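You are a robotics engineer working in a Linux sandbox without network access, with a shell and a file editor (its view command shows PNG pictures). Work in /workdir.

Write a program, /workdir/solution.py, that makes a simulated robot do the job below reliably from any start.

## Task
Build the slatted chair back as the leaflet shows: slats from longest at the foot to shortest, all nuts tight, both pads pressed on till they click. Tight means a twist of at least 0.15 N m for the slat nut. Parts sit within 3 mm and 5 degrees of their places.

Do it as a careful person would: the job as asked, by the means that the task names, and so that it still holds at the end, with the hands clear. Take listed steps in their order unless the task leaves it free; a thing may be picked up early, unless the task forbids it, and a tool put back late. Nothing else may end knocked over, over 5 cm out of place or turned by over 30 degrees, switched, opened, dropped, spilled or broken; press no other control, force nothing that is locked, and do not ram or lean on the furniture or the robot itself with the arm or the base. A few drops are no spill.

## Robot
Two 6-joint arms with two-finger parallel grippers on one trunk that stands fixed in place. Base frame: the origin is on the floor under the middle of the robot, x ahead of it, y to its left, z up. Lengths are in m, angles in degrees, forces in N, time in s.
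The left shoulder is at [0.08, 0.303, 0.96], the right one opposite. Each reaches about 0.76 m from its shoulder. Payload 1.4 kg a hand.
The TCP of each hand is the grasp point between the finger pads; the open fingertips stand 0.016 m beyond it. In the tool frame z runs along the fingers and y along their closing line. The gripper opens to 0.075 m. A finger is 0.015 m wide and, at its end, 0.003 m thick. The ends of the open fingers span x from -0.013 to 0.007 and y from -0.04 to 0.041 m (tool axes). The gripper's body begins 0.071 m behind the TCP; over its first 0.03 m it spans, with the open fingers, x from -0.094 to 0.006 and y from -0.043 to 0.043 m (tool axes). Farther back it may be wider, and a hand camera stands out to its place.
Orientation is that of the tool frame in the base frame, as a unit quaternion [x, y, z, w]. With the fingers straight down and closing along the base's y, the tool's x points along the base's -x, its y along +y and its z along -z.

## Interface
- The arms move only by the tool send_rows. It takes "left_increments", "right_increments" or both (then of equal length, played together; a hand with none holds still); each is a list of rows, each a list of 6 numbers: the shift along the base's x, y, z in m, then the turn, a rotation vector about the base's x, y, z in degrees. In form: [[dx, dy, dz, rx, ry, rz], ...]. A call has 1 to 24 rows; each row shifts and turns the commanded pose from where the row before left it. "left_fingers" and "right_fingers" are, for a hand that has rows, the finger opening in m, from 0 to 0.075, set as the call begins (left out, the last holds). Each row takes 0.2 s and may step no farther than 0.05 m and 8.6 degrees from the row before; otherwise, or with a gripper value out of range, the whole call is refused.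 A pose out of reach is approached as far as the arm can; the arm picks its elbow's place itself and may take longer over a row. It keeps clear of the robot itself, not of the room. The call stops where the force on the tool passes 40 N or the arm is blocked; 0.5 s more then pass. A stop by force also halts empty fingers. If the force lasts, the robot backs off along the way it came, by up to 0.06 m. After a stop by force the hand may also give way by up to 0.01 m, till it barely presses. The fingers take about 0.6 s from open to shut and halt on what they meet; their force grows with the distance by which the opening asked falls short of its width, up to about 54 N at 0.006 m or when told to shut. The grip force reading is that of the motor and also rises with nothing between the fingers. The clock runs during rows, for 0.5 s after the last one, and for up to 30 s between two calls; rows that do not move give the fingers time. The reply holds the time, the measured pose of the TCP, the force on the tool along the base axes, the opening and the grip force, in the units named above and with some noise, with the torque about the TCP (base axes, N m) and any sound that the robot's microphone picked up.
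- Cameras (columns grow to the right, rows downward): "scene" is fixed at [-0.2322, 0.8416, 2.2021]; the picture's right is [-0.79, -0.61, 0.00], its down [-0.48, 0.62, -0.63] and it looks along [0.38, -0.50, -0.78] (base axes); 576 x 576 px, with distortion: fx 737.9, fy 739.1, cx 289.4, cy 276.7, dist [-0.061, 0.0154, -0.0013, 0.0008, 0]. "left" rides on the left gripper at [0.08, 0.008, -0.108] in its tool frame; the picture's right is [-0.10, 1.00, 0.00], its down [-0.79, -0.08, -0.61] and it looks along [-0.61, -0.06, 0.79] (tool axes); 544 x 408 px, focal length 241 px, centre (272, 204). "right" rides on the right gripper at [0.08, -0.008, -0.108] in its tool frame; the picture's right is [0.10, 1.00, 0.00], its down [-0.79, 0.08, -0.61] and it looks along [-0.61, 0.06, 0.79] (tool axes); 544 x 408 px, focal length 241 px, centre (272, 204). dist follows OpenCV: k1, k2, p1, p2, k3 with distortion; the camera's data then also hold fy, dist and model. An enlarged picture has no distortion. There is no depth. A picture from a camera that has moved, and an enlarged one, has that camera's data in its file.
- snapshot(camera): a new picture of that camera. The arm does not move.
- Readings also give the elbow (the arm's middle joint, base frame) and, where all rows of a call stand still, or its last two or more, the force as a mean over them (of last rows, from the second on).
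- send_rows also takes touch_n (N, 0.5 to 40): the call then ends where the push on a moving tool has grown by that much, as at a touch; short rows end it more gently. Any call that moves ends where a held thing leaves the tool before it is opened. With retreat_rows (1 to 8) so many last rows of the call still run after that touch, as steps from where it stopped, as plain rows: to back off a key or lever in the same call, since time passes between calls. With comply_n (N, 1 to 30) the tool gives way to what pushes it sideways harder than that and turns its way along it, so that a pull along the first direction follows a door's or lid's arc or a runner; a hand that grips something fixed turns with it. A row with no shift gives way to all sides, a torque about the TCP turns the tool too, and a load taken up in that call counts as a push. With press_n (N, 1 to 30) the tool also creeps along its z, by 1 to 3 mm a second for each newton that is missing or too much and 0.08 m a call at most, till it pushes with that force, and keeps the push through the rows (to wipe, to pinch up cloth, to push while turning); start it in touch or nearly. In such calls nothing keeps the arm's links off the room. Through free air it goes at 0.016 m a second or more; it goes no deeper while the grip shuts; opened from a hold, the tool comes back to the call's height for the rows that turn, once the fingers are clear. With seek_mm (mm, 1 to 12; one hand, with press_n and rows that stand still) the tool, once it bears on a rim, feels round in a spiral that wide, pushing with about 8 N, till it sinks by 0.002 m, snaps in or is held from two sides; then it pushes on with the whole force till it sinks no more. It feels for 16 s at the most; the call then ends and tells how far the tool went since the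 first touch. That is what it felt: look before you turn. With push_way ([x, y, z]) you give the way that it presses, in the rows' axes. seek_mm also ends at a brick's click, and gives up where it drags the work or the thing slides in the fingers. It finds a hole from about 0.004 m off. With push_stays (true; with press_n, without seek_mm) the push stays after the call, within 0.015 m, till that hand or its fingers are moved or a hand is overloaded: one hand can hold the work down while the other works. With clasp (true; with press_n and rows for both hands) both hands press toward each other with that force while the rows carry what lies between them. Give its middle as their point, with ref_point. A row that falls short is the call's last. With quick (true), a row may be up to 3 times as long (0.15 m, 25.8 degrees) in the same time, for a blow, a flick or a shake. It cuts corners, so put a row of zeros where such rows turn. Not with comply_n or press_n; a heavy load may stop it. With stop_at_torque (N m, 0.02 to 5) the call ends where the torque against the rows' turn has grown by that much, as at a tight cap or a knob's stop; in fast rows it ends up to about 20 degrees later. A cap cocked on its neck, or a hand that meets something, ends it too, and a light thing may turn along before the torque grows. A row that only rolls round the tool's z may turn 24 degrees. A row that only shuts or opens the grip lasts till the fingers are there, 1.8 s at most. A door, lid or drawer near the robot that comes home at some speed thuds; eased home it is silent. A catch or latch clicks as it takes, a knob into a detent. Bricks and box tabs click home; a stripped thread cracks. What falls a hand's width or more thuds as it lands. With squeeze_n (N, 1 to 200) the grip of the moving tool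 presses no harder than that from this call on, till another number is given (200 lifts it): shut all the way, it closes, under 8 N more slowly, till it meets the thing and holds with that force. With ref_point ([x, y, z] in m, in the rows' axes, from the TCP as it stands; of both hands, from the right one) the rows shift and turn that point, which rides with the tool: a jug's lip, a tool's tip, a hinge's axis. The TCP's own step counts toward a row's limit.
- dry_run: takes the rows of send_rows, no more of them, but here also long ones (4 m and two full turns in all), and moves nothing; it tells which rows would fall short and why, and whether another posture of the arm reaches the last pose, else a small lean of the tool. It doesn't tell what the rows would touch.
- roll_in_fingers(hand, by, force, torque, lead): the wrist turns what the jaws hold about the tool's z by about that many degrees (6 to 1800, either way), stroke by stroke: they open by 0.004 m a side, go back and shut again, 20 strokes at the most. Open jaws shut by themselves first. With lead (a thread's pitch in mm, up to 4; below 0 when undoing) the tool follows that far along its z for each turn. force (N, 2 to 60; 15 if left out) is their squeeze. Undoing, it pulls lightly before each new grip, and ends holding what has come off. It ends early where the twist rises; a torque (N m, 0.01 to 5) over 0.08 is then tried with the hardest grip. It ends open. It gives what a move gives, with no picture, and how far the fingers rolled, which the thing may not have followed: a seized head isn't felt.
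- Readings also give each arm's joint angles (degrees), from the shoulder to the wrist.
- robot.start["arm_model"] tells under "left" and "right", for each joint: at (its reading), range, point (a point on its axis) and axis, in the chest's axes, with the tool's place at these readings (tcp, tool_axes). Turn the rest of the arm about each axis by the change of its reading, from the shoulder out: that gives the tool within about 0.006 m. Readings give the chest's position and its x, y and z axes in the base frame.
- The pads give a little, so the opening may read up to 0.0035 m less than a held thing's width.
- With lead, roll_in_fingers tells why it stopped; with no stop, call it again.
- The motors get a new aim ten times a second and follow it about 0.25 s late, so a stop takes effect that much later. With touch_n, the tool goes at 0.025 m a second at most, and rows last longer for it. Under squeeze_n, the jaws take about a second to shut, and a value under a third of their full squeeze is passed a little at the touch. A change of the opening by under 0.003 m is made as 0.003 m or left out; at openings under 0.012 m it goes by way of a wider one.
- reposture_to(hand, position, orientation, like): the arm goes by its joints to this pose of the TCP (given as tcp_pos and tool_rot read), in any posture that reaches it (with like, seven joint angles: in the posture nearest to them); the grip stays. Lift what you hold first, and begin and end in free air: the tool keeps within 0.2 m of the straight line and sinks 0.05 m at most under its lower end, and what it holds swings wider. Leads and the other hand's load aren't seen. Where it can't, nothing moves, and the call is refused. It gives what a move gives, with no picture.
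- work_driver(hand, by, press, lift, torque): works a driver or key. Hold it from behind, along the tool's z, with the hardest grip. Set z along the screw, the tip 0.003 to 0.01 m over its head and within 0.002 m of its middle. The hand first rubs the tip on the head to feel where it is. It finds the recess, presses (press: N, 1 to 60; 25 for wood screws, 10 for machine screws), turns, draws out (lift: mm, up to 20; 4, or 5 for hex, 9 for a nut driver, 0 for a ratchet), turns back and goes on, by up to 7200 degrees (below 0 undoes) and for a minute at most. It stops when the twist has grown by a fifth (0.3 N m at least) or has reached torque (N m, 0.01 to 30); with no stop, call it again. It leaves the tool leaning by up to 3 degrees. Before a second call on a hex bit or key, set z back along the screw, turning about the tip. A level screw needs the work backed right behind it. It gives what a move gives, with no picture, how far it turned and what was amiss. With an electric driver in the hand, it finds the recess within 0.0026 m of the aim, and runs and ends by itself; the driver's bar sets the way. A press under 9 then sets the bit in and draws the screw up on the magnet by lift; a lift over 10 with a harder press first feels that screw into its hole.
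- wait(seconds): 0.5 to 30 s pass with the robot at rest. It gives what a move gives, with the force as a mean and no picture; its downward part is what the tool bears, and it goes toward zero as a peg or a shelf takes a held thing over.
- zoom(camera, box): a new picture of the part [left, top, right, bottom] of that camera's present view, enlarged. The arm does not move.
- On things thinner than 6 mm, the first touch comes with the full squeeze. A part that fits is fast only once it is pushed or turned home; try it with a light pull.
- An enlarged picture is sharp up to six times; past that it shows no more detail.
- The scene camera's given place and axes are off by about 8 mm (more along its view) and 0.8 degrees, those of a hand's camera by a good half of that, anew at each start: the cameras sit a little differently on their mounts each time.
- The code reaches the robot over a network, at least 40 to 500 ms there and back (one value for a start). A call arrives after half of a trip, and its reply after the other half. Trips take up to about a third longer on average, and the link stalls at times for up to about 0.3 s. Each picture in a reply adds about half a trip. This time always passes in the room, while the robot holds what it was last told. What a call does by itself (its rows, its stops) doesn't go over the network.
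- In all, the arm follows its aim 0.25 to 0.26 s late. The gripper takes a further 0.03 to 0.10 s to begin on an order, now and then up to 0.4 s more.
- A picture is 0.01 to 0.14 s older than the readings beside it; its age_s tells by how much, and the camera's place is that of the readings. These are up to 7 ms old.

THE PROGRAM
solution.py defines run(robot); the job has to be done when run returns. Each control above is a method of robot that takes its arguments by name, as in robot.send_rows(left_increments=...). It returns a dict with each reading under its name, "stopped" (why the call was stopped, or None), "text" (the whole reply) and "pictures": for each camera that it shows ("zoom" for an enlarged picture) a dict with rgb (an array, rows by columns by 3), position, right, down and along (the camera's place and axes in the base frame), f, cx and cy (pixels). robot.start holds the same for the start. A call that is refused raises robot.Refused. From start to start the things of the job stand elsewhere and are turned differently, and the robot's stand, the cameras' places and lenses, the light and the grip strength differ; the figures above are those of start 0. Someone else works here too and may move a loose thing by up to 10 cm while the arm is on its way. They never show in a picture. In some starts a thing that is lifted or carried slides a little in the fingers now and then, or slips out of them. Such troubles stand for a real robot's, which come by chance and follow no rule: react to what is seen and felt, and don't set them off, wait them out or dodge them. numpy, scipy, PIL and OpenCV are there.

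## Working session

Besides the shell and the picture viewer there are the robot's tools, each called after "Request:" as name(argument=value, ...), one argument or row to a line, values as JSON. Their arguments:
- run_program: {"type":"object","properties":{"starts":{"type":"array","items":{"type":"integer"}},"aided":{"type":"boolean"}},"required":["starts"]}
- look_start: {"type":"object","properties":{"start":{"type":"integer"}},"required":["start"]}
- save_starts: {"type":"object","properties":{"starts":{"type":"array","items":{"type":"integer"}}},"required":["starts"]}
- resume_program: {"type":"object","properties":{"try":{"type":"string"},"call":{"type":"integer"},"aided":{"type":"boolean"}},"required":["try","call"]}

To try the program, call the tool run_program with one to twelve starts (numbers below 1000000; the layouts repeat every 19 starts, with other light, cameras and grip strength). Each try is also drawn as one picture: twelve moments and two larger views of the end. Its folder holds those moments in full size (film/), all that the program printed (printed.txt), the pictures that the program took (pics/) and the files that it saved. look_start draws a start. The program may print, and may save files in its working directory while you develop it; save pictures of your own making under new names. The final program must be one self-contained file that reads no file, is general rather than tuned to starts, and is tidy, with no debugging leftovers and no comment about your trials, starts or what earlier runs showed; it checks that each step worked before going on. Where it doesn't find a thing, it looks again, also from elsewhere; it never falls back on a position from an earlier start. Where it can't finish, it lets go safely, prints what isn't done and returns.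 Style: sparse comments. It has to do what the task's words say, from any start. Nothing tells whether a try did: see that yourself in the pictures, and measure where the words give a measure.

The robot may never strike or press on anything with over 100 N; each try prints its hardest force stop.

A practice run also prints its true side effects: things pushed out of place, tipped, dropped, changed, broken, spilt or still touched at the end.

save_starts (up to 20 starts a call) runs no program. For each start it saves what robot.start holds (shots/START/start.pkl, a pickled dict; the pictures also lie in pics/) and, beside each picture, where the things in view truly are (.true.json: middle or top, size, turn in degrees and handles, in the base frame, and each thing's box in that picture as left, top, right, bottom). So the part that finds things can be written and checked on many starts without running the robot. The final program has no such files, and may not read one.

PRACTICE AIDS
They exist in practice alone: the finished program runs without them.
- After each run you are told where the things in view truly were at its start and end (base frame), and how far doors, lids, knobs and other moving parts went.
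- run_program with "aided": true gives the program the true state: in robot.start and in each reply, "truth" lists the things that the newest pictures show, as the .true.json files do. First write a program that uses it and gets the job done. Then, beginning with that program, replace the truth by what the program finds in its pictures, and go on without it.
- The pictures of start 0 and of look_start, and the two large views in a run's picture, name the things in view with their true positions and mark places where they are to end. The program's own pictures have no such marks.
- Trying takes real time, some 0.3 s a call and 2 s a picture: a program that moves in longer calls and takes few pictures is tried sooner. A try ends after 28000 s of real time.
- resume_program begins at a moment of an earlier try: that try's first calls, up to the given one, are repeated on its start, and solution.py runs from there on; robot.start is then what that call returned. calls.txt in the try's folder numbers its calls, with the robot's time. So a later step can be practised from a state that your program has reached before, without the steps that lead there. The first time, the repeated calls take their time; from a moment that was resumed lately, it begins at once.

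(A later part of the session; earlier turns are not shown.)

View /workdir/tmp/a.png

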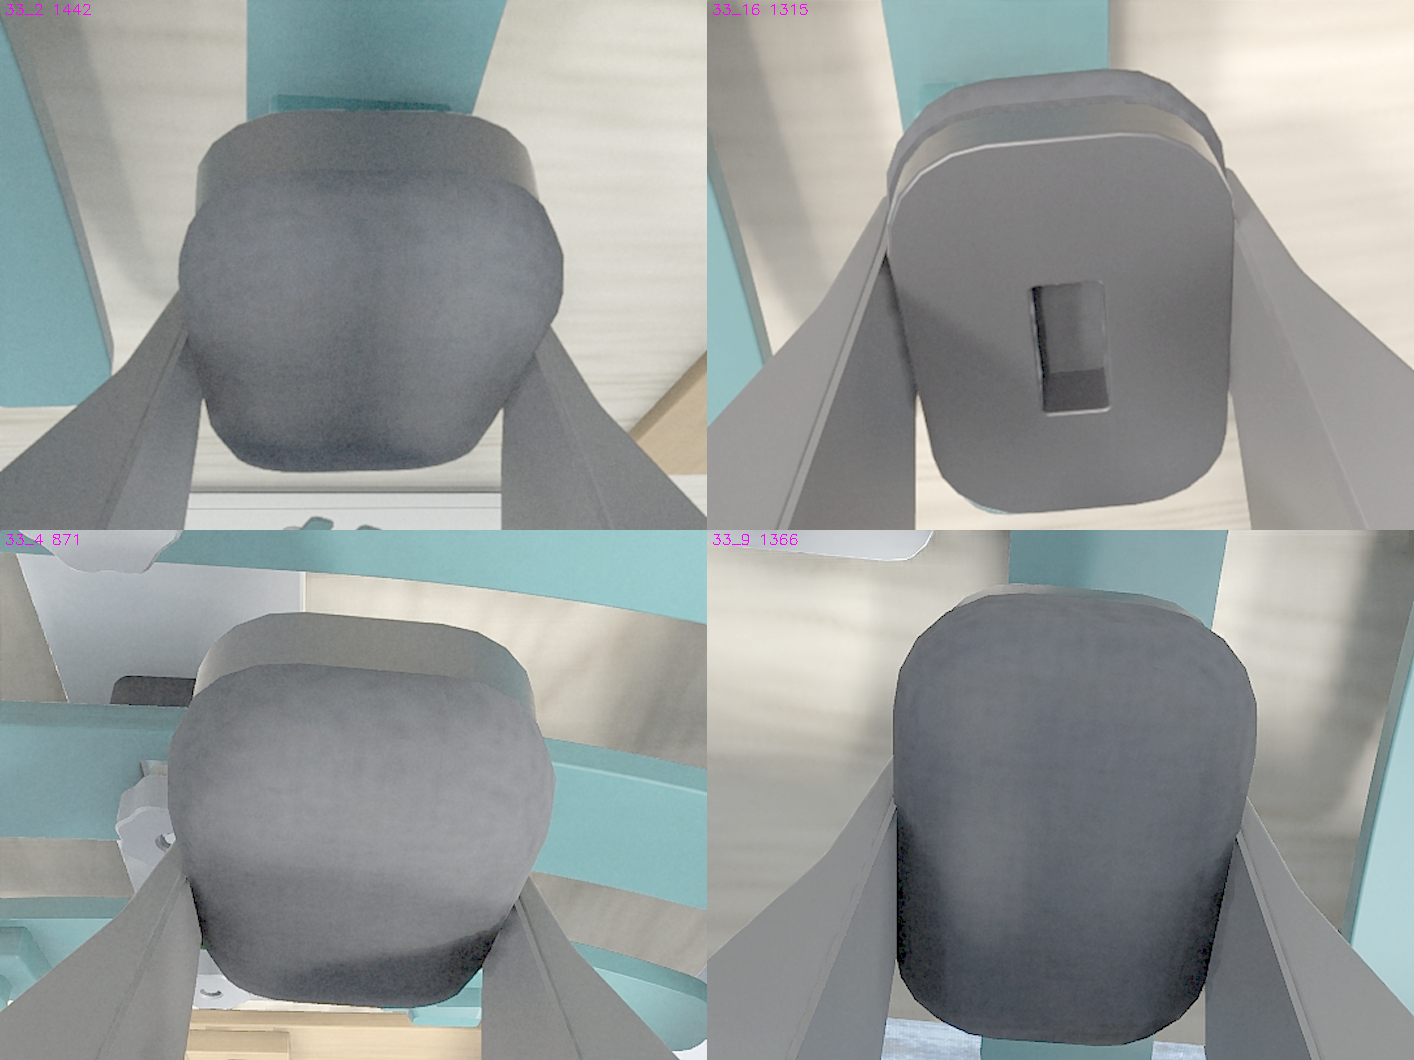

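```bash
cd /workdir; wc -l src/*.py; cat src/a_math.py src/b_shapes.py
```

```text
   86 src/a_math.py
  225 src/b_shapes.py
  230 src/c_vision.py
  265 src/d_arm.py
  203 src/e_parts.py
  167 src/f_job.py
  490 src/g_job.py
 1666 total
import contextlib
import itertools
import re
from dataclasses import dataclass

import cv2
import numpy as np
from scipy.spatial import ConvexHull
from scipy.spatial.transform import Rotation

MM = 1e-3
DEG = np.pi / 180
UP = np.array([0., 0., 1.])


def rot(v):
    return cv2.Rodrigues(np.array(v, float))[0]


def rotvec(R):
    return Rotation.from_matrix(R).as_rotvec()


def unit(v):
    return v / (np.linalg.norm(v, axis=-1, keepdims=True) + 1e-12)


def pose(R=np.eye(3), p=(0, 0, 0)):
    T = np.eye(4)
    T[:3, :3], T[:3, 3] = R, p
    return T


def shift(x=0, y=0, z=0):
    return pose(p=np.array([x, y, z]) * MM)


def turn(x=0, y=0, z=0):
    return pose(rot(np.array([x, y, z]) * DEG))


def inv(T):
    return pose(T[:3, :3].T, -T[:3, :3].T @ T[:3, 3])


def move(T, P):
    return P @ T[:3, :3].T + T[:3, 3]


def nudge(T, x):
    """T shifted by x[:3] and turned about its own origin by x[3:], both in the parent's axes."""
    return pose(rot(x[3:6]) @ T[:3, :3], T[:3, 3] + x[:3])


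def gap(A, B):
    """The nudge that takes B to A."""
    return np.r_[A[:3, 3] - B[:3, 3], rotvec(A[:3, :3] @ B[:3, :3].T)]


def norm(v):
    return float(np.linalg.norm(v))


def heading(T):
    return np.arctan2(T[1, 0] - T[0, 1], T[0, 0] + T[1, 1]) / DEG


def slope(T):
    return np.arccos(np.clip(T[2, 2], -1, 1)) / DEG


def level(T):
    return pose(p=T[:3, 3]) @ turn(z=heading(T))


def down(yaw=0, tilt=0, lean=0):
    """Fingers down; tilt swings their tips forward, lean along the closing line."""
    return turn(z=yaw) @ turn(x=lean) @ turn(y=180 - tilt)


def spread(R, mm, deg):
    """Covariance of a pose from its deviations along the axes R."""
    B = np.kron(np.eye(2), R[:3, :3])
    return B @ np.diag(np.r_[np.ones(3) * mm * MM, np.ones(3) * deg * DEG] ** 2) @ B.T


def ring(w, h, r, z, at=(0, 0), n=5):
    """A rounded rectangle, anticlockwise."""
    a = (np.arange(4)[:, None] + np.linspace(0, 1, n)).ravel() * np.pi / 2
    corners = np.repeat([[1, 1], [-1, 1], [-1, -1], [1, -1]], n, 0) * [w / 2 - r, h / 2 - r]
    return np.c_[corners + r * np.c_[np.cos(a), np.sin(a)] + at, np.full(4 * n, z)]


def circle(r, z, at=(0, 0), n=20, lobes=0):
    a = np.arange(n) * 2 * np.pi / n
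    r = r - lobes * np.cos(8 * a)
    return np.c_[r * np.cos(a) + at[0], r * np.sin(a) + at[1], np.full(n, z)]


class Shape:
    """The edges of a thing and the convex solids that hide them; built in mm, kept in m."""
    NONE, OUTLINE, CREASE, CORNER = range(4)

    def __init__(self, step):
        self.step, self.rows, self.solids, self.corners, self.holes = step, [], [], [], []

    def edge(self, a, b, n1, n2, kind, through=-1, step=None):
        n = max(1, int(norm(b - a) / (step or self.step) + .3))
        for t in (np.arange(n) + .5) / n:
            self.rows.append(np.r_[(a + t * (b - a)) * MM, unit(b - a), n1, n2, kind, through])

    def loft(self, rings, kinds, sides=True, step=None, solid=True):
        R = np.array(rings, float)
        E = np.roll(R, -1, 1) - R
        N = unit(np.cross(E[:-1] + E[1:], R[1:] - R[:-1]))
        for i, kind in enumerate(kinds):
            for j in range(R.shape[1] if kind else 0):
                below = N[i - 1, j] if i else UP if kind == self.CORNER else -UP
                self.edge(R[i, j], R[i, j] + E[i, j], N[i, j] if i < len(N) else UP, below, kind, step=step)
        for i, j in np.ndindex(N.shape[:2] if sides else 0):
            if norm(R[i + 1, j] - R[i, j]) > 3:
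                self.edge(R[i, j], R[i + 1, j], N[i, j], N[i, j - 1], self.OUTLINE)
        if solid:
            self.solid(R.reshape(-1, 3))

    def solid(self, points):
        self.corners.append(points * MM)
        self.solids.append(np.unique(ConvexHull(points * MM).equations.round(6), axis=0))

    def hole(self, top, bottom=None):
        N = unit(np.cross(UP, np.roll(top, -1, 0) - top))
        for j in range(len(top)):
            self.edge(top[j - 1], top[j], UP, N[j - 1], self.CREASE, -2)
            if bottom is not None:
                self.edge(bottom[j - 1], bottom[j], N[j - 1], -UP, self.OUTLINE, len(self.holes))
        if bottom is not None:
            self.holes.append((top * MM, N, bottom[0, 2] * MM))

    def finish(self, inside=(), outside=(), brass=np.zeros((0, 3))):
        """inside and outside are groups of points that have, and have not, the thing's colour."""
        A = np.array(self.rows)
        self.P, self.D, self.N1, self.N2 = A[:, :3], A[:, 3:6], A[:, 6:9], A[:, 9:12]
        self.kind, self.through, self.brass = A[:, 12], A[:, 13], brass * MM
        self.probes = [(np.array(group) * MM, wanted) for groups, wanted in ((inside, 1), (outside, 0)) for group in groups]
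        return self

    def hides(self, eye, P, grow=-.3):
        hidden = np.zeros(len(P), bool)
        for planes in self.solids:
            rate = (eye - P) @ planes[:, :3].T
            t = (grow * MM - P @ planes[:, :3].T - planes[:, 3]) / np.where(np.abs(rate) < 1e-9, 1e-9, rate)
            hidden |= np.where(rate < -1e-9, t, 0).max(1).clip(0) < np.where(rate >= -1e-9, t, 1).min(1).clip(None, 1)
        for hole in self.holes:
            hidden &= ~(self.through_hole(hole, eye, P, grow / 2) & self.through_hole(hole, eye, P, grow / 2, True))
        return hidden

    @staticmethod
    def through_hole(hole, eye, P, margin, lower=False):
        """Whether the rays from P to the eye pass the hole's upper or lower mouth."""
        top, N, bottom = hole
        rise = np.maximum((bottom if lower else top[0, 2]) - P[:, 2:], 0)
        mouth = P + (eye - P) * rise / (eye - P)[:, 2:]
        return ((mouth[:, None] - top) * N).sum(2).min(1) > margin * MM

    def touches(self, P, grow):
        return any(((P @ planes[:, :3].T + planes[:, 3]).max(1) < grow * MM).any() for planes in self.solids)

    def lowest(self, T):
        return move(T, self.P)[:, 2].min()

    def visible(self, eye):
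        ray = unit(eye - self.P)
        a, b = (ray * self.N1).sum(1), (ray * self.N2).sum(1)
        seen = np.where(self.kind == self.CORNER, np.minimum(a, b) > .05,
                        (a * b < 0) | ((self.kind == self.CREASE) & (np.minimum(a, b) > 0)))
        plain = np.where(seen & (self.through == -1))[0]
        seen[plain] = ~self.hides(eye, self.P[plain])
        for k, hole in enumerate(self.holes):
            i = np.where(seen & (self.through == k))[0]
            seen[i] = self.through_hole(hole, eye, self.P[i], .5)
        return seen


class Group:
    """Several shapes, each with its pose, seen as one."""

    def __init__(self, members):
        self.members = members
        self.P = np.vstack([move(T, shape.P) for shape, T in members])
        self.D = np.vstack([shape.D @ T[:3, :3].T for shape, T in members])
        self.owner = np.concatenate([np.full(len(shape.P), k) for k, (shape, _) in enumerate(members)])

    def visible(self, eye):
        seen = np.concatenate([shape.visible(move(inv(T), eye)) for shape, T in self.members])
        for k, (shape, T) in enumerate(self.members):
            i = np.where(seen & (self.owner != k))[0]
            seen[i] = ~shape.hides(move(inv(T), eye), move(inv(T), self.P[i]), .5)
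        return seen


POSTS = -88.5 + 80 * np.arange(4)
BAR_TOP, POST_TOP, STUD_TOP, FOOT_TOP = 16, 35.2, 49.3, 10
BUFFER_HEIGHT, SLAT_HEIGHT, KEY_FOOT, KEY_TOP, KEY_AT = 12, 6.6, 18.3, 28, 75


def spine_shape():
    s = Shape(2)
    s.loft([ring(309.8, 56.3, 20, z, (26.6, 0), 7) for z in (0, BAR_TOP)], [s.NONE, s.CREASE], False, 4)
    s.loft([ring(56, 100.3, 10, z, (-153.5, 0)) for z in (0, FOOT_TOP)], [s.NONE, s.CREASE], False, 4)
    for y in (-33, 0, 33):
        s.hole(circle(4.35, FOOT_TOP, (-158.5, y), 10))
    for x in POSTS:
        s.loft([ring(19.8, 13.8, 2, BAR_TOP, (x, 0), 3), ring(19.8, 13.8, 2, POST_TOP - 1, (x, 0), 3),
                ring(17.8, 11.8, 1, POST_TOP, (x, 0), 3)], [s.CORNER, s.CREASE, s.CREASE])
        s.loft([circle(r, z, (x, 0), 12) for r, z in ((2.73, POST_TOP), (2.73, STUD_TOP - 1), (1.83, STUD_TOP))],
               [s.NONE, s.OUTLINE, s.CREASE])
    inside = [(x, 20, BAR_TOP) for x in POSTS + [40, 40, 40, 22]] + [(x, 41, FOOT_TOP) for x in (-172, -136)] + [(174, 6, BAR_TOP)]
    outside = [(x, 42, 8) for x in POSTS + 40] + [(194, 8, 8), (-194, 30, 5), (-153, 63, 5), (-113, 44, 5)]
    return s.finish(*([np.vstack([points, np.array(points) * [1, -1, 1]])] for points in (inside, outside)))


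def buffer_shape():
    s = Shape(1.5)
    s.loft([ring(36 - 2 * inset, 32 - 2 * inset, 5 - inset, z) for inset, z in ((.5, 0), (0, .5), (0, 11.5), (.5, 12))],
           [s.OUTLINE, s.OUTLINE, s.CREASE, s.CREASE])
    s.hole(ring(21.4, 15.4, 1, 11.5, n=2), ring(21.4, 15.4, 1, .5, n=2))
    return s.finish([ring(29, 24, 6, 12, n=3)], [ring(54, 50, 16, 6, n=3)])


def nut_shape():
    s = Shape(1.5)
    s.loft([circle(r, z, n=48, lobes=.63) for r, z in ((12.03, 4.1), (12.58, 4.7), (12.58, 13.45), (12.03, 14))],
           [s.CREASE] * 4, False, solid=False)
    s.loft([circle(13.2, z, n=16)[1::2] for z in (4.7, 13.45)], [s.NONE, s.NONE], solid=False)
    s.loft([circle(r, z) for r, z in ((7.5, 0), (8, .5), (8, 4.1))], [s.OUTLINE, s.CREASE, s.CORNER])
    s.solid(np.vstack([circle(12, z) for z in (4.3, 13.4)]))
    s.hole(circle(3.93, 14, n=14))
    s.hole(circle(3.44, 13.4, n=14))
    return s.finish([circle(8.5, 11.5, n=12)], [circle(22, 9, n=12)], circle(8, 1.3))


def pad_shape():
    s = Shape(2.5)
    rings = [ring(70, 47.9, 15.2, 0), ring(74, 52.5, 17.3, 13.6)]
    for a in np.radians([0, 25, 50, 70, 90]):
        inset = 9.8 * (1 - np.cos(a))
        rings.append(ring(74 - 2 * inset, 52.5 - 2 * inset, 17.3 - .8 * inset, 18.5 + 10.5 * np.sin(a)))
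    s.loft(rings, [s.OUTLINE, s.CREASE] + [s.OUTLINE] * 5)
    return s.finish([np.vstack([ring(58, 38, 14, 26, n=3), circle(5, 29, n=6)])], [ring(100, 78, 30, 14, n=3)])


def bow(x):
    """How far a slat has risen at x from its middle."""
    return 15.3 * (np.maximum(np.abs(x) - 31, 0) / 100) ** 2


def slat_shape(length, keys):
    s, end = Shape(4), length / 2 - 12.8
    quarter = np.array([(x, 20) for x in np.linspace(0, end, 9)[:-1]]
                       + [(end + 12.8 * np.sin(a), 7.2 + 12.8 * np.cos(a)) for a in np.linspace(0, np.pi / 2, 5)])
    half = np.vstack([quarter, quarter[:0:-1] * [1, -1]])
    rim = np.vstack([half, -half])[::-1]
    rim = np.c_[rim, bow(rim[:, 0])]
    for a, b in zip(rim, np.roll(rim, -1, 0)):
        x = (a[0] + b[0]) / 2
        out, top = unit(np.cross(b - a, UP)), unit(np.array([bow(x - .5) - bow(x + .5), 0, 1]))
        s.edge(a + SLAT_HEIGHT * UP, b + SLAT_HEIGHT * UP, top, out, s.CREASE, -2)
        s.edge(a, b, out, -top, s.OUTLINE, -2)
    for low, high in itertools.pairwise(np.array([-1, -.55, -.2, .2, .55, 1]) * length / 2):
        s.solid(np.array([(x, y, bow(x) + z) for x in (low, high) for y in (-20, 20) for z in (0, SLAT_HEIGHT)]))
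    s.step = 1.5
    s.hole(ring(15, 20.9, 1, SLAT_HEIGHT, n=2), ring(15, 20.9, 1, 0, n=2))
    for x in keys:
        s.loft([ring(39.2, 31.7, 2, z, (x, 0), 2) for z in (5, KEY_FOOT)], [s.NONE, s.CREASE], False)
        s.loft([ring(23.8, 10, 1.5, KEY_FOOT, (x, 0), 2), ring(23.8, 10, 1.5, KEY_TOP - 1.5, (x, 0), 2),
                ring(20.8, 7, 1, KEY_TOP, (x, 0), 2)], [s.CORNER, s.CREASE, s.CREASE])

    def across(x, z):
        return [(x, y, bow(x) + z) for y in (-6, 0, 6)]
    body = [(x, y, bow(x) + SLAT_HEIGHT) for x in (-110, -45, -20, 20, 45, 110) for y in (-14, 14) if abs(x) < end]
    return s.finish([body] + [across(way * (length / 2 - 6), SLAT_HEIGHT) for way in (-1, 1)],
                    [circle(3, SLAT_HEIGHT, n=4)] + [across(way * (length / 2 + 7), 3) for way in (-1, 1)])


def finger_pieces(width):
    """The convex pieces of both fingers in the tool frame, each as two rings."""
    sections = ((-71, -60, 11, 3, 31), (-45, -50, 11, 3, 17.9), (-14.4, -29.2, 8.1, 0, 6.9), (16, -6, 6.1, 0, 2.74))
    pieces = []
    for side in (-1, 1):
        rings = [np.array([(x, side * (width / 2 + y), z) for x, y in ((x0, y0), (x1, y0), (x1, y1), (x0, y1))])[::side]
                 for z, x0, x1, y0, y1 in sections]
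        pieces += itertools.pairwise(rings)
    return pieces


def hand_points(width):
    """Points on the fingers, the body and the camera's case, in the tool frame."""
    rings = [a + t * (b - a) for a, b in finger_pieces(width) for t in np.linspace(0, 1, 9)]
    rings += [(r + np.roll(r, 1, 0)) / 2 for r in rings]
    hull = [(x, y, -71) for x in range(-94, 7, 10) for y in range(-44, 45, 11)]
    case = [(x, y, -92) for x in range(60, 101, 10) for y in range(-30, 31, 10)]
    return np.vstack(rings + [hull, case]) * MM


def fingers_shape(width):
    s = Shape(1.5)
    for k, rings in enumerate(finger_pieces(width)):
        s.loft(rings, [s.NONE, s.OUTLINE if k % 3 == 2 else s.NONE])
    return s.finish()
```

```bash
cd /workdir; cat src/c_vision.py
```

```text
def ramp(x, a, b):
    return np.clip((x - a) / (b - a), 0, 1)


class View:
    """One picture, with the camera's true pose as far as it is known."""

    def __init__(self, picture, arm):
        self.rgb = np.asarray(picture['rgb']).astype(np.float32)
        self.f, self.centre = picture['f'], np.array([picture['cx'], picture['cy']]) - .5
        self.size = np.array(self.rgb.shape[1::-1])
        self.smooth = cv2.GaussianBlur(np.sqrt(self.rgb + 4), (0, 0), .8)
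        self.T, self.q, self.play = arm.camera(), arm.q, arm.play
        self.cover(arm.eye, arm.width, arm.eye_doubt)
        self.sort_colours(arm.wood)

    def cover(self, eye, width, margin):
        """Mask the gripper's body and, unless margin is None, its fingers."""
        self.mask = np.zeros(self.rgb.shape[:2], np.uint8)
        for rings in finger_pieces(width) if margin is not None else []:
            outline = cv2.convexHull(self.project(move(inv(eye), np.vstack(rings) * MM)).round().astype(np.int32))
            cv2.fillConvexPoly(self.mask, outline, 1)
            cv2.polylines(self.mask, [outline], True, 1, int(2 * margin * self.f / 130 + 3))
        self.mask[max(0, int(self.centre[1] + .33 * self.f)):] = 1

    def sort_colours(self, wood):
        """Rate each pixel against the table's colour, which is about wood."""
        logs = np.log(cv2.GaussianBlur(self.rgb, (0, 0), .7) + 4)
        tint = np.dstack([logs[..., 2] - logs[..., 0], logs[..., 1] - logs[..., 0], logs[..., 1]])
        bright = tint[(self.mask == 0) & (tint[..., 2] > np.percentile(tint[..., 2], 50))]
        for width in (.2, .1):
            like = bright[(np.abs(bright[:, :2] - wood[:2]) < width).all(1)]
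            if len(like) > 3000:
                wood = np.median(like, 0)
        self.wood = wood
        cool, green, light = np.moveaxis(tint - wood, 2, 0)
        teal = ramp(green, .14, .22) * ramp(green - cool / 3, .05, .11) * ramp(cool - green, .45, .3) * ramp(cool - green, -.15, -.03)
        self.colour = {
            'teal': teal,
            'grey': ramp(cool, .1, .22) * ramp(green - .5 * cool, .2, .1) * ramp(cool, .75, .6) * ramp(light, -1, -.7) * (1 - teal),
            'black': ramp(light, -.6, -1.1) * ramp(cool, -.3, -.1) * ramp(green, .5, .35),
            'board': ramp(cool, -.18, -.3),
            'brass': ramp(cool, -.55, -.8),
            'table': ramp(np.abs(cool), .25, .15) * ramp(green, .2, .1) * ramp(light, -1.8, -1.4)}

    def project(self, P):
        return self.f * P[..., :2] / np.maximum(P[..., 2:], 1e-3) + self.centre

    def free(self, uv, margin=3):
        inside = ((uv >= margin) & (uv < self.size - 1 - margin)).all(-1)
        ij = np.clip(uv, 0, self.size - 1).round().astype(int)
        return inside & (self.mask[ij[..., 1], ij[..., 0]] == 0)

    def shows(self, P):
        """Whether the world points P are all in sight, and from well above."""
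        return self.free(self.project(move(inv(self.T), P))).all() and unit(self.T[:3, 3] - P.mean(0))[2] > .65

    def sample(self, uv, image=None):
        uv = uv.astype(np.float32)
        return cv2.remap(self.smooth if image is None else image, uv[..., 0], uv[..., 1], cv2.INTER_LINEAR,
                         borderMode=cv2.BORDER_REPLICATE)

    def probe(self, colour, P, known=()):
        """How much the world points P have this colour, known things aside, and which of them are in sight."""
        uv, image = self.project(move(inv(self.T), P)), self.colour[colour].copy()
        for shape, T in known:
            for corners in shape.corners:
                ahead = move(inv(self.T) @ T, corners)
                ahead[:, 2] = np.maximum(ahead[:, 2], .01)
                cv2.fillConvexPoly(image, cv2.convexHull(self.project(ahead).round().astype(np.int32)), 0)
        return self.sample(uv.reshape(-1, uv.shape[-2], 2), image).reshape(uv.shape[:-1]), self.free(uv, 1)

    @staticmethod
    def strength(step):
        grey = step.mean(-1)
        return np.sqrt(grey ** 2 + 3 * ((step - grey[..., None]) ** 2).sum(-1))

    def steps_across(self, uv, normal, reach, keep=4):
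        """The strongest steps in colour along each normal: their offsets in pixels and their strengths."""
        line = uv[:, None] + np.arange(-reach - 1, reach + 2)[:, None] * normal[:, None]
        along = normal[:, None, ::-1] * [1, -1]
        colours = sum(self.sample(line + t * along) for t in (-1.5, 0, 1.5)) / 3
        g = self.strength(colours[:, 2:] - colours[:, :-2]) * self.free(line[:, 1:-1], 1)
        before, here, after = g[:, :-2], g[:, 1:-1], g[:, 2:]
        peak = np.where((here >= before) & (here > after) & (before > 0) & (after > 0), here, 0)
        fine = np.clip(.5 * (before - after) / np.minimum(before - 2 * here + after, -1e-6), -.5, .5)
        k = np.argsort(-peak, 1)[:, :keep]
        return k + 1 - reach + np.take_along_axis(fine, k, 1), np.take_along_axis(peak, k, 1)

    def hidden(self, P, others, grow=1):
        hidden = np.zeros(len(P), bool)
        for shape, T in others:
            hidden[~hidden] = shape.hides(move(inv(T), self.T[:3, 3]), move(inv(T), P[~hidden]), grow)
        return hidden

    def edges(self, shape, T, others=()):
        """The edge points in sight of a shape at T: their indices, pixels, normals and pixels per mm."""
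        C = inv(self.T) @ T
        i = np.where(shape.visible(inv(C)[:3, 3]))[0]
        P = move(C, shape.P[i])
        uv, scale = self.project(P), self.f * MM / np.maximum(P[:, 2], .02)
        along = self.project(P + shape.D[i] @ C[:3, :3].T * MM) - uv
        ok = self.free(uv) & (P[:, 2] > .02) & (np.linalg.norm(along, axis=1) > .2 * scale)
        ok[ok] = ~self.hidden(move(T, shape.P[i[ok]]), others)
        return i[ok], uv[ok], unit(along[ok])[:, ::-1] * [1, -1], scale[ok]


@dataclass
class Fit:
    T: np.ndarray
    information: np.ndarray
    score: float
    count: int


def fit(views, shape, T, prior, others=(), reaches=(3, 2, 1)):
    """Lay a shape's edges onto the pictures, starting from the pose T, whose covariance is prior."""
    guess, weight = T, np.linalg.inv(prior)
    for reach in reaches:
        found = []
        for view in views:
            i, uv, normal, scale = view.edges(shape, T, others)
            if len(i) > 2:
                offset, g = view.steps_across(uv, normal, int(min(60, 3 + 1.3 * reach * scale.max())))
                g = g ** 2 / (g ** 2 + .25 ** 2) * np.sqrt(g / (g.max(1, keepdims=True) + 1e-6))
                found.append((view, i, normal, (uv * normal).sum(1)[:, None] + offset, g, scale))
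        if not found:
            return Fit(guess, np.zeros((6, 6)), 0, 0)
        for width in reach * np.array([.6, .5, .4, .35, .3, .25]):
            H, b, hits = np.zeros((6, 6)), np.zeros(6), []
            for view, i, normal, target, g, scale in found:
                world = move(T, shape.P[i])
                P = move(inv(view.T), world)
                miss = target - (view.project(P) * normal).sum(1)[:, None]
                w = g * np.exp(-.5 * (miss / np.hypot(width * scale, .6)[:, None]) ** 2)
                w /= w.sum(1, keepdims=True) + .15
                G = np.c_[normal, -(normal * P[:, :2]).sum(1) / P[:, 2]] * (view.f / P[:, 2:]) @ view.T[:3, :3].T
                J = np.c_[G, np.cross(world - T[:3, 3], G)]
                trust = .25 / (np.hypot(.15 * scale, .4) ** 2 + (.3 * width * scale) ** 2)
                H += (J.T * (trust * w.sum(1))) @ J
                b += J.T @ (trust * (w * miss).sum(1))
                hits.append(w.sum(1))
            T = nudge(T, np.linalg.solve(H + weight, b - weight @ gap(T, guess)))
    hits = np.concatenate(hits)
    return Fit(T, H, float(hits.mean()), len(hits))


def slide(view, shape, poses, reach, others=()):
    """Slide each pose across the picture by up to reach mm onto the edges there; best first."""
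    found = []
    for T in poses:
        i, uv, normal, scale = view.edges(shape, T, others)
        if len(i) < 12:
            continue
        some = np.linspace(0, len(i) - 1, min(len(i), 160)).astype(int)
        scale = np.median(scale)
        pitch = max(1., .6 * scale, reach * scale / 16)
        span = int(reach * scale / pitch) + 1
        shifts = np.mgrid[-span:span + 1, -span:span + 1].reshape(2, -1).T * pitch
        uv, step = uv[some] + shifts[:, None], max(1.2, .8 * pitch) * normal[some]
        g = view.strength(view.sample(uv + step) - view.sample(uv - step)) ** 2
        score = np.where(view.free(uv, 1), g / (g + .8 ** 2), .2).mean(1)
        found.append((score.max(), pose(p=view.T[:3, :2] @ shifts[np.argmax(score)] * MM / scale) @ T))
    return [T for _, T in sorted(found, key=lambda entry: -entry[0])]


def colour_shares(view, kind, poses, others=()):
    """For each pose and each group of probes, how well the colours agree; nan where the group is out of sight."""
    poses, shares = np.array(poses), []
    for points, wanted in kind.shape.probes:
        P = points @ poses[:, :3, :3].transpose(0, 2, 1) + poses[:, None, :3, 3]
        value, seen = view.probe(kind.colour, P)
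        seen &= ~view.hidden(P.reshape(-1, 3), others).reshape(seen.shape)
        share = ((1 - np.abs(value - wanted)) * seen).sum(1) / np.maximum(seen.sum(1), 1)
        shares.append(np.where(seen.sum(1) > 1, share + .15 * (1 - wanted), np.nan))
    return np.array(shares).T


def colour_match(view, kind, T, others=(), unseen=.7):
    return np.nan_to_num(colour_shares(view, kind, [T], others), nan=unseen).min()


def colours_agree(views, kind, T, others, unseen):
    """Whether a part at T has its colours; one that is not flat also has to show its brass where it should."""
    if slope(T) < 15:
        return colour_match(views[0], kind, T, others, unseen) > .6
    brass = move(T, kind.shape.brass)
    brass = brass[~views[-1].hidden(brass, [(kind.shape, T), *others], -.3)]
    return (colour_shares(views[0], kind, [T], others)[0, 0] > .5
            and (len(brass) < 8 or views[-1].probe('brass', brass)[0].sum() > 1))


def centred(view, kind, T):
    """Slide a slat over its patch of colour until its hole and its ends agree."""
    ray = (T - view.T)[:3, 3]
    poses = [pose(p=ray / ray[2] * rise * MM) @ T @ turn(z=yaw) for rise in (0, 6, -6, -13, -20) for yaw in (0, -3, 3)]
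    shifts = [shift(along, across) for along in range(-60, 61, 3) for across in (-8, -4, 0, 4, 8)]
    poses = np.array([U @ S for U in poses for S in shifts])
    scores = np.nan_to_num(colour_shares(view, kind, poses)).sum(1)
    best = poses[scores > scores.max() - .05]
    return best[np.argmin(np.linalg.norm(best[:, :3, 3] - np.median(best[:, :3, 3], 0), axis=1))]


def patches(view, kind, table, most, known=()):
    """Poses on the table at which a patch of the right colour and outline lies."""
    cell = 2 if kind.size[0] < 100 else 3
    grid = np.mgrid[160:760:cell, -800:800:cell] * MM
    value, seen = view.probe(kind.colour, np.dstack([*grid, np.full(grid[0].shape, table + kind.middle * MM)]), known)
    value, seen = value * seen, seen.astype(np.float32)
    half = int(norm(kind.size) / 2 + 14) // cell
    x, y = np.mgrid[-half:half + 1, -half:half + 1] * cell
    scores, yaws = [], np.arange(0, min(kind.period, 180), 45 if kind.size[0] < 40 else 15 if kind.size[0] < 100 else 4)
    for yaw in yaws * DEG:
        beyond = np.maximum(np.abs(x * np.cos(yaw) + y * np.sin(yaw)) - kind.size[0] / 2,
                            np.abs(y * np.cos(yaw) - x * np.sin(yaw)) - kind.size[1] / 2)
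        means = []
        for zone in (beyond < -2, (beyond > 5) & (beyond < 13)):
            kernel = zone.astype(np.float32) / zone.sum()
            means.append(cv2.filter2D(value, -1, kernel) / np.maximum(cv2.filter2D(seen, -1, kernel), .7))
        scores.append(means[0] - means[1])
    reached = (np.hypot(grid[0] - .06, np.abs(grid[1]) - .3) < .64) & (grid[0] > .2)
    best, which, poses = np.max(scores, 0) * reached, np.argmax(scores, 0), []
    while len(poses) < most and best.max() > .25:
        i, j = np.unravel_index(np.argmax(best), best.shape)
        poses.append(pose(p=[*grid[:, i, j], table + kind.rest * MM]) @ turn(z=yaws[which[i, j]]))
        apart = move(inv(poses[-1]), np.dstack([*grid, grid[0]]))[..., :2] / MM
        best[(np.abs(apart) < .75 * np.array(kind.size)).all(2)] = 0
    return poses
```

```bash
cd /workdir; cat src/d_arm.py
```

```text
class Trouble(Exception):
    """A step did not work."""


class Chain:
    """The arm as its motors read it."""

    def __init__(self, start, hand):
        model, chest = start['arm_model'][hand], np.round(start['chest position'], 3)
        self.used = [j for j, axis in enumerate(model['axis']) if np.any(axis)]
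        self.at = np.radians(model['at'])[self.used]
        self.low, self.high = np.radians(model['range'])[self.used].T
        self.point = np.array(model['point'])[self.used] + chest
        self.axis = unit(np.array(model['axis'])[self.used])
        self.tool = pose(Rotation.from_matrix(np.array(model['tool_axes']).T).as_matrix(), model['tcp'] + chest)

    def forward(self, q, jacobian=False):
        R, t, points, axes = np.eye(3), np.zeros(3), [], []
        for p, a, angle in zip(self.point, self.axis, q - self.at):
            points.append(R @ p + t)
            axes.append(R @ a)
            R = R @ rot(a * angle)
            t = points[-1] - R @ p
        T = pose(R, t) @ self.tool
        return (T, np.c_[np.cross(axes, T[:3, 3] - points), axes].T) if jacobian else T

    def solve(self, T, q):
        for k in range(20):
            F, J = self.forward(q, True)
            e = gap(T, F)
            if np.abs(e).max() < 1e-6:
                return q
            d = J.T @ np.linalg.solve(J @ J.T + 1e-7 * np.eye(6), e)
            q = q + d * min(1, .6 / np.abs(d).max())
            if q[2] < 20 * DEG and k > 4:
                break
            q[2] = max(q[2], 20 * DEG)
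        return None


class Arm:
    BASE, JOINTS, MOUNT, SLACK = (slice(k, k + 6) for k in range(0, 24, 6))
    USUAL = np.r_[np.zeros(18), np.array([.12, 0, 0, 0, .12, .12]) * DEG]
    SPREAD = np.r_[[8 * MM] * 3, [1 * DEG] * 3, [2.5 * DEG] * 6, [5 * MM] * 3, [.6 * DEG] * 3,
                   np.array([.06, .02, .02, .03, .06, .06]) * DEG]

    def __init__(self, link, name):
        self.link, self.name, self.chain = link, name, Chain(link.reply, name)
        self.side = 1 if name == 'left' else -1
        self.mount = shift(80, 8 * self.side, -108) @ turn(z=5.6 * self.side) @ turn(y=-37.74) @ turn(z=90)
        self.eye, self.eye_doubt = self.mount.copy(), 8
        self.errors, self.wood = self.USUAL.copy(), np.array([-.25, -.07, 5.])
        self.q, self.aim = self.chain.at.copy(), self.chain.at.copy()
        self.play, self.way = np.zeros(6), np.zeros(6)
        self.bias, self.lag = np.zeros(6), np.array([.27, 1.1, .6, .55, .55, .5]) * DEG
        self.doubt = np.tile(np.diag([.3, .25]) ** 2, (6, 1, 1))
        self.kick = np.full((2, 6), .2 * DEG)
        self.held = self.grip = None
        self.astray = False
        self.read(link.reply)

    def read(self, reply):
        def value(key):
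            return np.array(reply[f'{self.name}_{key}'])
        q = np.radians(value('joint angles'))[self.chain.used]
        F, J = self.chain.forward(q, True)
        W = np.repeat([.1 * MM, .05 * DEG], 3) ** -2.
        miss = gap(pose(Rotation.from_quat(value('tool_rot')).as_matrix(), value('tcp_pos')), F)
        q += np.linalg.solve((J.T * W) @ J + np.eye(6) / (.06 * DEG) ** 2, J.T @ (W * miss))
        self.q, self.play = q, np.clip(self.play + (q - self.q) / (.12 * DEG), -1, 1)
        self.width = float(value('gripper_width')) / MM
        self.force = np.array(reply.get(f'{self.name}_mean force', value('ft_force')))
        self.torque = value('torque')[2]

    def camera(self, q=None, play=None, errors=None):
        q, play = (self.q, self.play) if q is None else (q, play)
        x = self.errors if errors is None else errors
        flange = self.chain.forward(q + x[self.JOINTS] - x[self.SLACK] * play)
        return nudge(np.eye(4), x[self.BASE]) @ flange @ self.mount @ nudge(np.eye(4), x[self.MOUNT])

    def tool(self, q=None):
        return self.camera(q, self.play) @ inv(self.eye)

    def joints(self, T, near=None, margin=0):
        """The motor angles that truly put the tool at T; None if it is out of reach."""
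        x, chain = self.errors, self.chain
        flange = inv(nudge(np.eye(4), x[self.BASE])) @ T @ self.eye @ inv(self.mount @ nudge(np.eye(4), x[self.MOUNT]))
        offset = x[self.JOINTS] - x[self.SLACK] * self.play
        if near is None:
            dx, dy = (flange @ shift(z=-200))[:2, 3] - chain.point[0, :2]
            swing = np.arctan2(dy, dx) / DEG
            roll = (heading(flange @ turn(y=180)) - swing + 180) % 360 - 180
            if abs(roll) > 135 or np.hypot(dx, dy) > .6:
                return None
            near = np.radians([-swing * self.side, 45, 75, 60, 90, roll * self.side])
        q = chain.solve(flange, near + offset)
        if q is None:
            return None
        q -= offset
        x, y, z = (chain.forward(q) @ shift(-38, 0, -86))[:3, 3]
        from_trunk = norm(np.maximum([x - .11, abs(y) - .41, z - .865], 0)) / MM
        low, high = np.maximum(chain.low / DEG + 1.5, [-90, -24, 27, -90, 0, -180]), np.minimum(chain.high / DEG - 1.5, 154)
        room = np.minimum(q / DEG - low, high - q / DEG) / [1, 1, 2, 1, 1, 1]
        return q if room.min() > margin and from_trunk > 130 + 2 * margin else None

    def effort(self, T, margin):
        """How awkward it is to hold the tool at T."""
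        q = self.joints(T, margin=margin) if -.48 < T[2, 0] < .3 and abs(T[2, 1]) < .35 else None
        return np.inf if q is None else (q[5] / (130 * DEG)) ** 2 + (max(0, 55 - q[2] / DEG) / 25) ** 2

    def picture(self, call, **arguments):
        pictures = self.link.ask(call, camera=self.name, **arguments)['pictures']
        return View(pictures['zoom' if call == 'zoom' else self.name], self)

    def snapshot(self):
        view = self.picture('snapshot')
        self.wood = view.wood
        return view

    def zoom(self, wide, point, radius):
        P = move(inv(self.camera()), point)
        half = wide.size * np.clip(radius * MM * wide.f / max(P[2], .02) / wide.size[1], 1 / 12, 1 / 2.5)
        middle = np.clip(wide.project(P), half, wide.size - half)
        return self.picture('zoom', box=[int(v) for v in np.r_[middle - half, middle + half]])

    def look(self, point, radius):
        wide = self.snapshot()
        return [wide, self.zoom(wide, point, radius)]

    def send(self, aims, fingers=None, **options):
        frames = [self.chain.forward(q) for q in [self.aim, *aims]]
        rows = [(gap(B, A) / np.repeat([1, DEG], 3)).tolist() for A, B in itertools.pairwise(frames)]
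        if fingers is not None:
            options[f'{self.name}_fingers'] = float(np.clip(fingers * MM, 0, .075))
        reply = self.link.call('send_rows', **{f'{self.name}_increments': rows}, **options)
        self.aim = np.array(aims[-1])
        if reply['stopped'] or 'out of reach' in reply['text']:
            self.aim, self.astray = self.q + self.bias * ('now the measured one' not in reply['text']), True
            return False
        return True

    def rest(self, rows=3, **options):
        return self.send([self.aim] * rows, **options)

    def steps(self, a, b, mm):
        e = gap(self.chain.forward(b), self.chain.forward(a))
        size = max(norm(e[:3]) / MM, norm(e[3:]) / DEG * 5, np.abs(b - a).max() / DEG * 3.5)
        n = max(1, int(np.ceil(size / mm)))
        return [a + (b - a) * (k + 1) / n for k in range(n)]

    def follow(self, path, speed=38, still=3, free=True, wait=0, **options):
        """Run through the joint angles of path, aiming beyond them by as much as friction holds each joint back."""
        aims, last = [self.aim] * (1 + wait), self.q
        for q in path:
            moving = np.abs(q - last) > .03 * DEG
            self.way = np.where(moving, np.sign(q - last), self.way)
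            ahead = self.bias + self.lag * self.way * np.where(moving, 1, .6)
            if np.abs(last + ahead - aims[-1]).max() > .6 * DEG:
                aims += self.steps(aims[-1], last + ahead, 38)
            aims += self.steps(aims[-1], q + ahead, speed)
            before, last = last, q
        aims = aims[1:] + aims[-1:] * still
        if not all(self.send(part, **options) for part in np.array_split(aims, (len(aims) + 23) // 24)):
            return False
        if free and still > 1 and not self.astray:
            self.learn(before)
        return True

    def learn(self, before):
        """Update each joint's friction and sag from where it came to rest."""
        for j in np.where((self.q - before) * self.way > .1 * DEG)[0]:
            h, P = np.array([1, self.way[j]]), self.doubt[j] + np.diag([.04, .015]) ** 2
            gain = P @ h / (h @ P @ h + .2 ** 2)
            self.doubt[j] = P - np.outer(gain, h @ P)
            miss = self.aim[j] - self.q[j] - self.bias[j] - self.lag[j] * self.way[j]
            self.bias[j] += gain[0] * miss
            self.lag[j] = np.clip(self.lag[j] + gain[1] * miss, .1 * DEG, 3 * DEG)

    def reset(self):
        """Give the robot a known aim again; only in free air."""
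        aim, like = self.q + self.bias, np.zeros(7)
        T, like[self.chain.used] = self.chain.forward(aim), aim / DEG
        self.link.call('reposture_to', hand=self.name, position=T[:3, 3].tolist(), like=like.tolist(),
                       orientation=Rotation.from_matrix(T[:3, :3]).as_quat().tolist())
        self.aim, self.astray = aim, False

    def line(self, start, T):
        """Joint angles along the straight line from the angles start to the pose T."""
        end = self.joints(T)
        if end is None:
            raise Trouble(f'the {self.name} hand does not reach')
        first, path = self.tool(start), []
        n = int(max(norm(T[:3, 3] - first[:3, 3]) / .075, np.abs(end - start).max() / (21 * DEG))) + 1
        for t in np.arange(1, n) / n:
            q = start + t * (end - start)
            straight = self.joints(pose(self.tool(q)[:3, :3], first[:3, 3] + t * (T - first)[:3, 3]), q)
            path.append(q if straight is None else straight)
        return path + [end]

    def go(self, *poses, **options):
        path = [self.q]
        for T in poses:
            path += self.line(path[-1], T)
        return self.follow(path[1:], **options)

    def jacobian(self, grip):
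        here = self.tool() @ grip
        return np.array([gap(self.tool(self.q + 1e-3 * d) @ grip, here) for d in np.eye(6)]).T / 1e-3

    def pulse(self, step):
        """Turn joints by less than friction allows in a steady move, with a brief pull."""
        way, before, centre = np.sign(step), self.q, self.q + self.bias
        j = (way > 0).astype(int), np.arange(6)
        self.way = np.zeros(6)
        self.send([centre + way * (self.lag + self.kick[j]) + 2.5 * step, centre])
        self.kick[j] = np.minimum(self.kick[j] + np.clip(way * (step - self.q + before), -.15 * DEG, .2 * DEG), 1.2 * DEG)

    def land(self, T, grip, beyond=3, within=.22):
        """Aim with the wrist, then lower the point grip of the tool through T with the shoulder alone."""
        for tolerance in within + np.linspace(0, .28, 10):
            e, J = gap(T, self.tool() @ grip), self.jacobian(grip)
            miss, step = e - J[:, 1] * e[2] / J[2, 1], np.zeros(6)
            square = abs(miss[5]) < 4 * within * DEG
            if square and norm(miss[:2]) < tolerance * MM:
                break
            axes, joints = ([0, 1, 2], [1, 3, 4]) if square else ([0, 1, 2, 5], [1, 3, 4, 5])
            step[joints] = np.linalg.solve(J[np.ix_(axes, joints)], e[axes])
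            step[1] = 0
            self.pulse(np.clip(step, -.8 * DEG, .8 * DEG) * (np.abs(step) > .04 * DEG))
        self.way = np.zeros(6)
        self.follow([self.q + np.eye(6)[1] * (e[2] - beyond * MM) / J[2, 1]], speed=2.5, still=2, free=False)

    def settle(self, T, within):
        """Make up for what the last move fell short of the tool pose T."""
        if norm((self.tool() - T)[:3, 3]) > 1.5 * within * MM:
            self.land(T, np.eye(4), 0, within)

    def press(self, newtons, until_click=False):
        """Push straight down, harder and harder, until the hand bears with this force."""
        while self.force[2] < newtons and not (until_click and self.link.clicks):
            deeper = self.joints(shift(z=-np.clip(newtons - self.force[2], 4, 9)) @ self.tool(self.aim), self.aim)
            if deeper is None or (self.tool() - self.tool(deeper))[2, 3] > .12:
                return
            if not self.send(self.steps(self.aim, deeper, 4.6) + [deeper] * 2):
                raise Trouble(f'the {self.name} arm was stopped while it pressed')


class Link:
    def __init__(self, robot):
        self.robot, self.reply, self.clicks = robot, robot.start, 0
        self.arms = [Arm(self, name) for name in ('left', 'right')]

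    def ask(self, name, **arguments):
        try:
            reply = getattr(self.robot, name)(**arguments)
        except self.robot.Refused as refusal:
            raise Trouble(f'the robot refused: {refusal}') from refusal
        self.clicks += len(re.findall('heard:.*(snap|click)', reply['text']))
        return reply

    def call(self, name, **arguments):
        self.reply = self.ask(name, **arguments)
        for arm in self.arms:
            arm.read(self.reply)
        return self.reply
```

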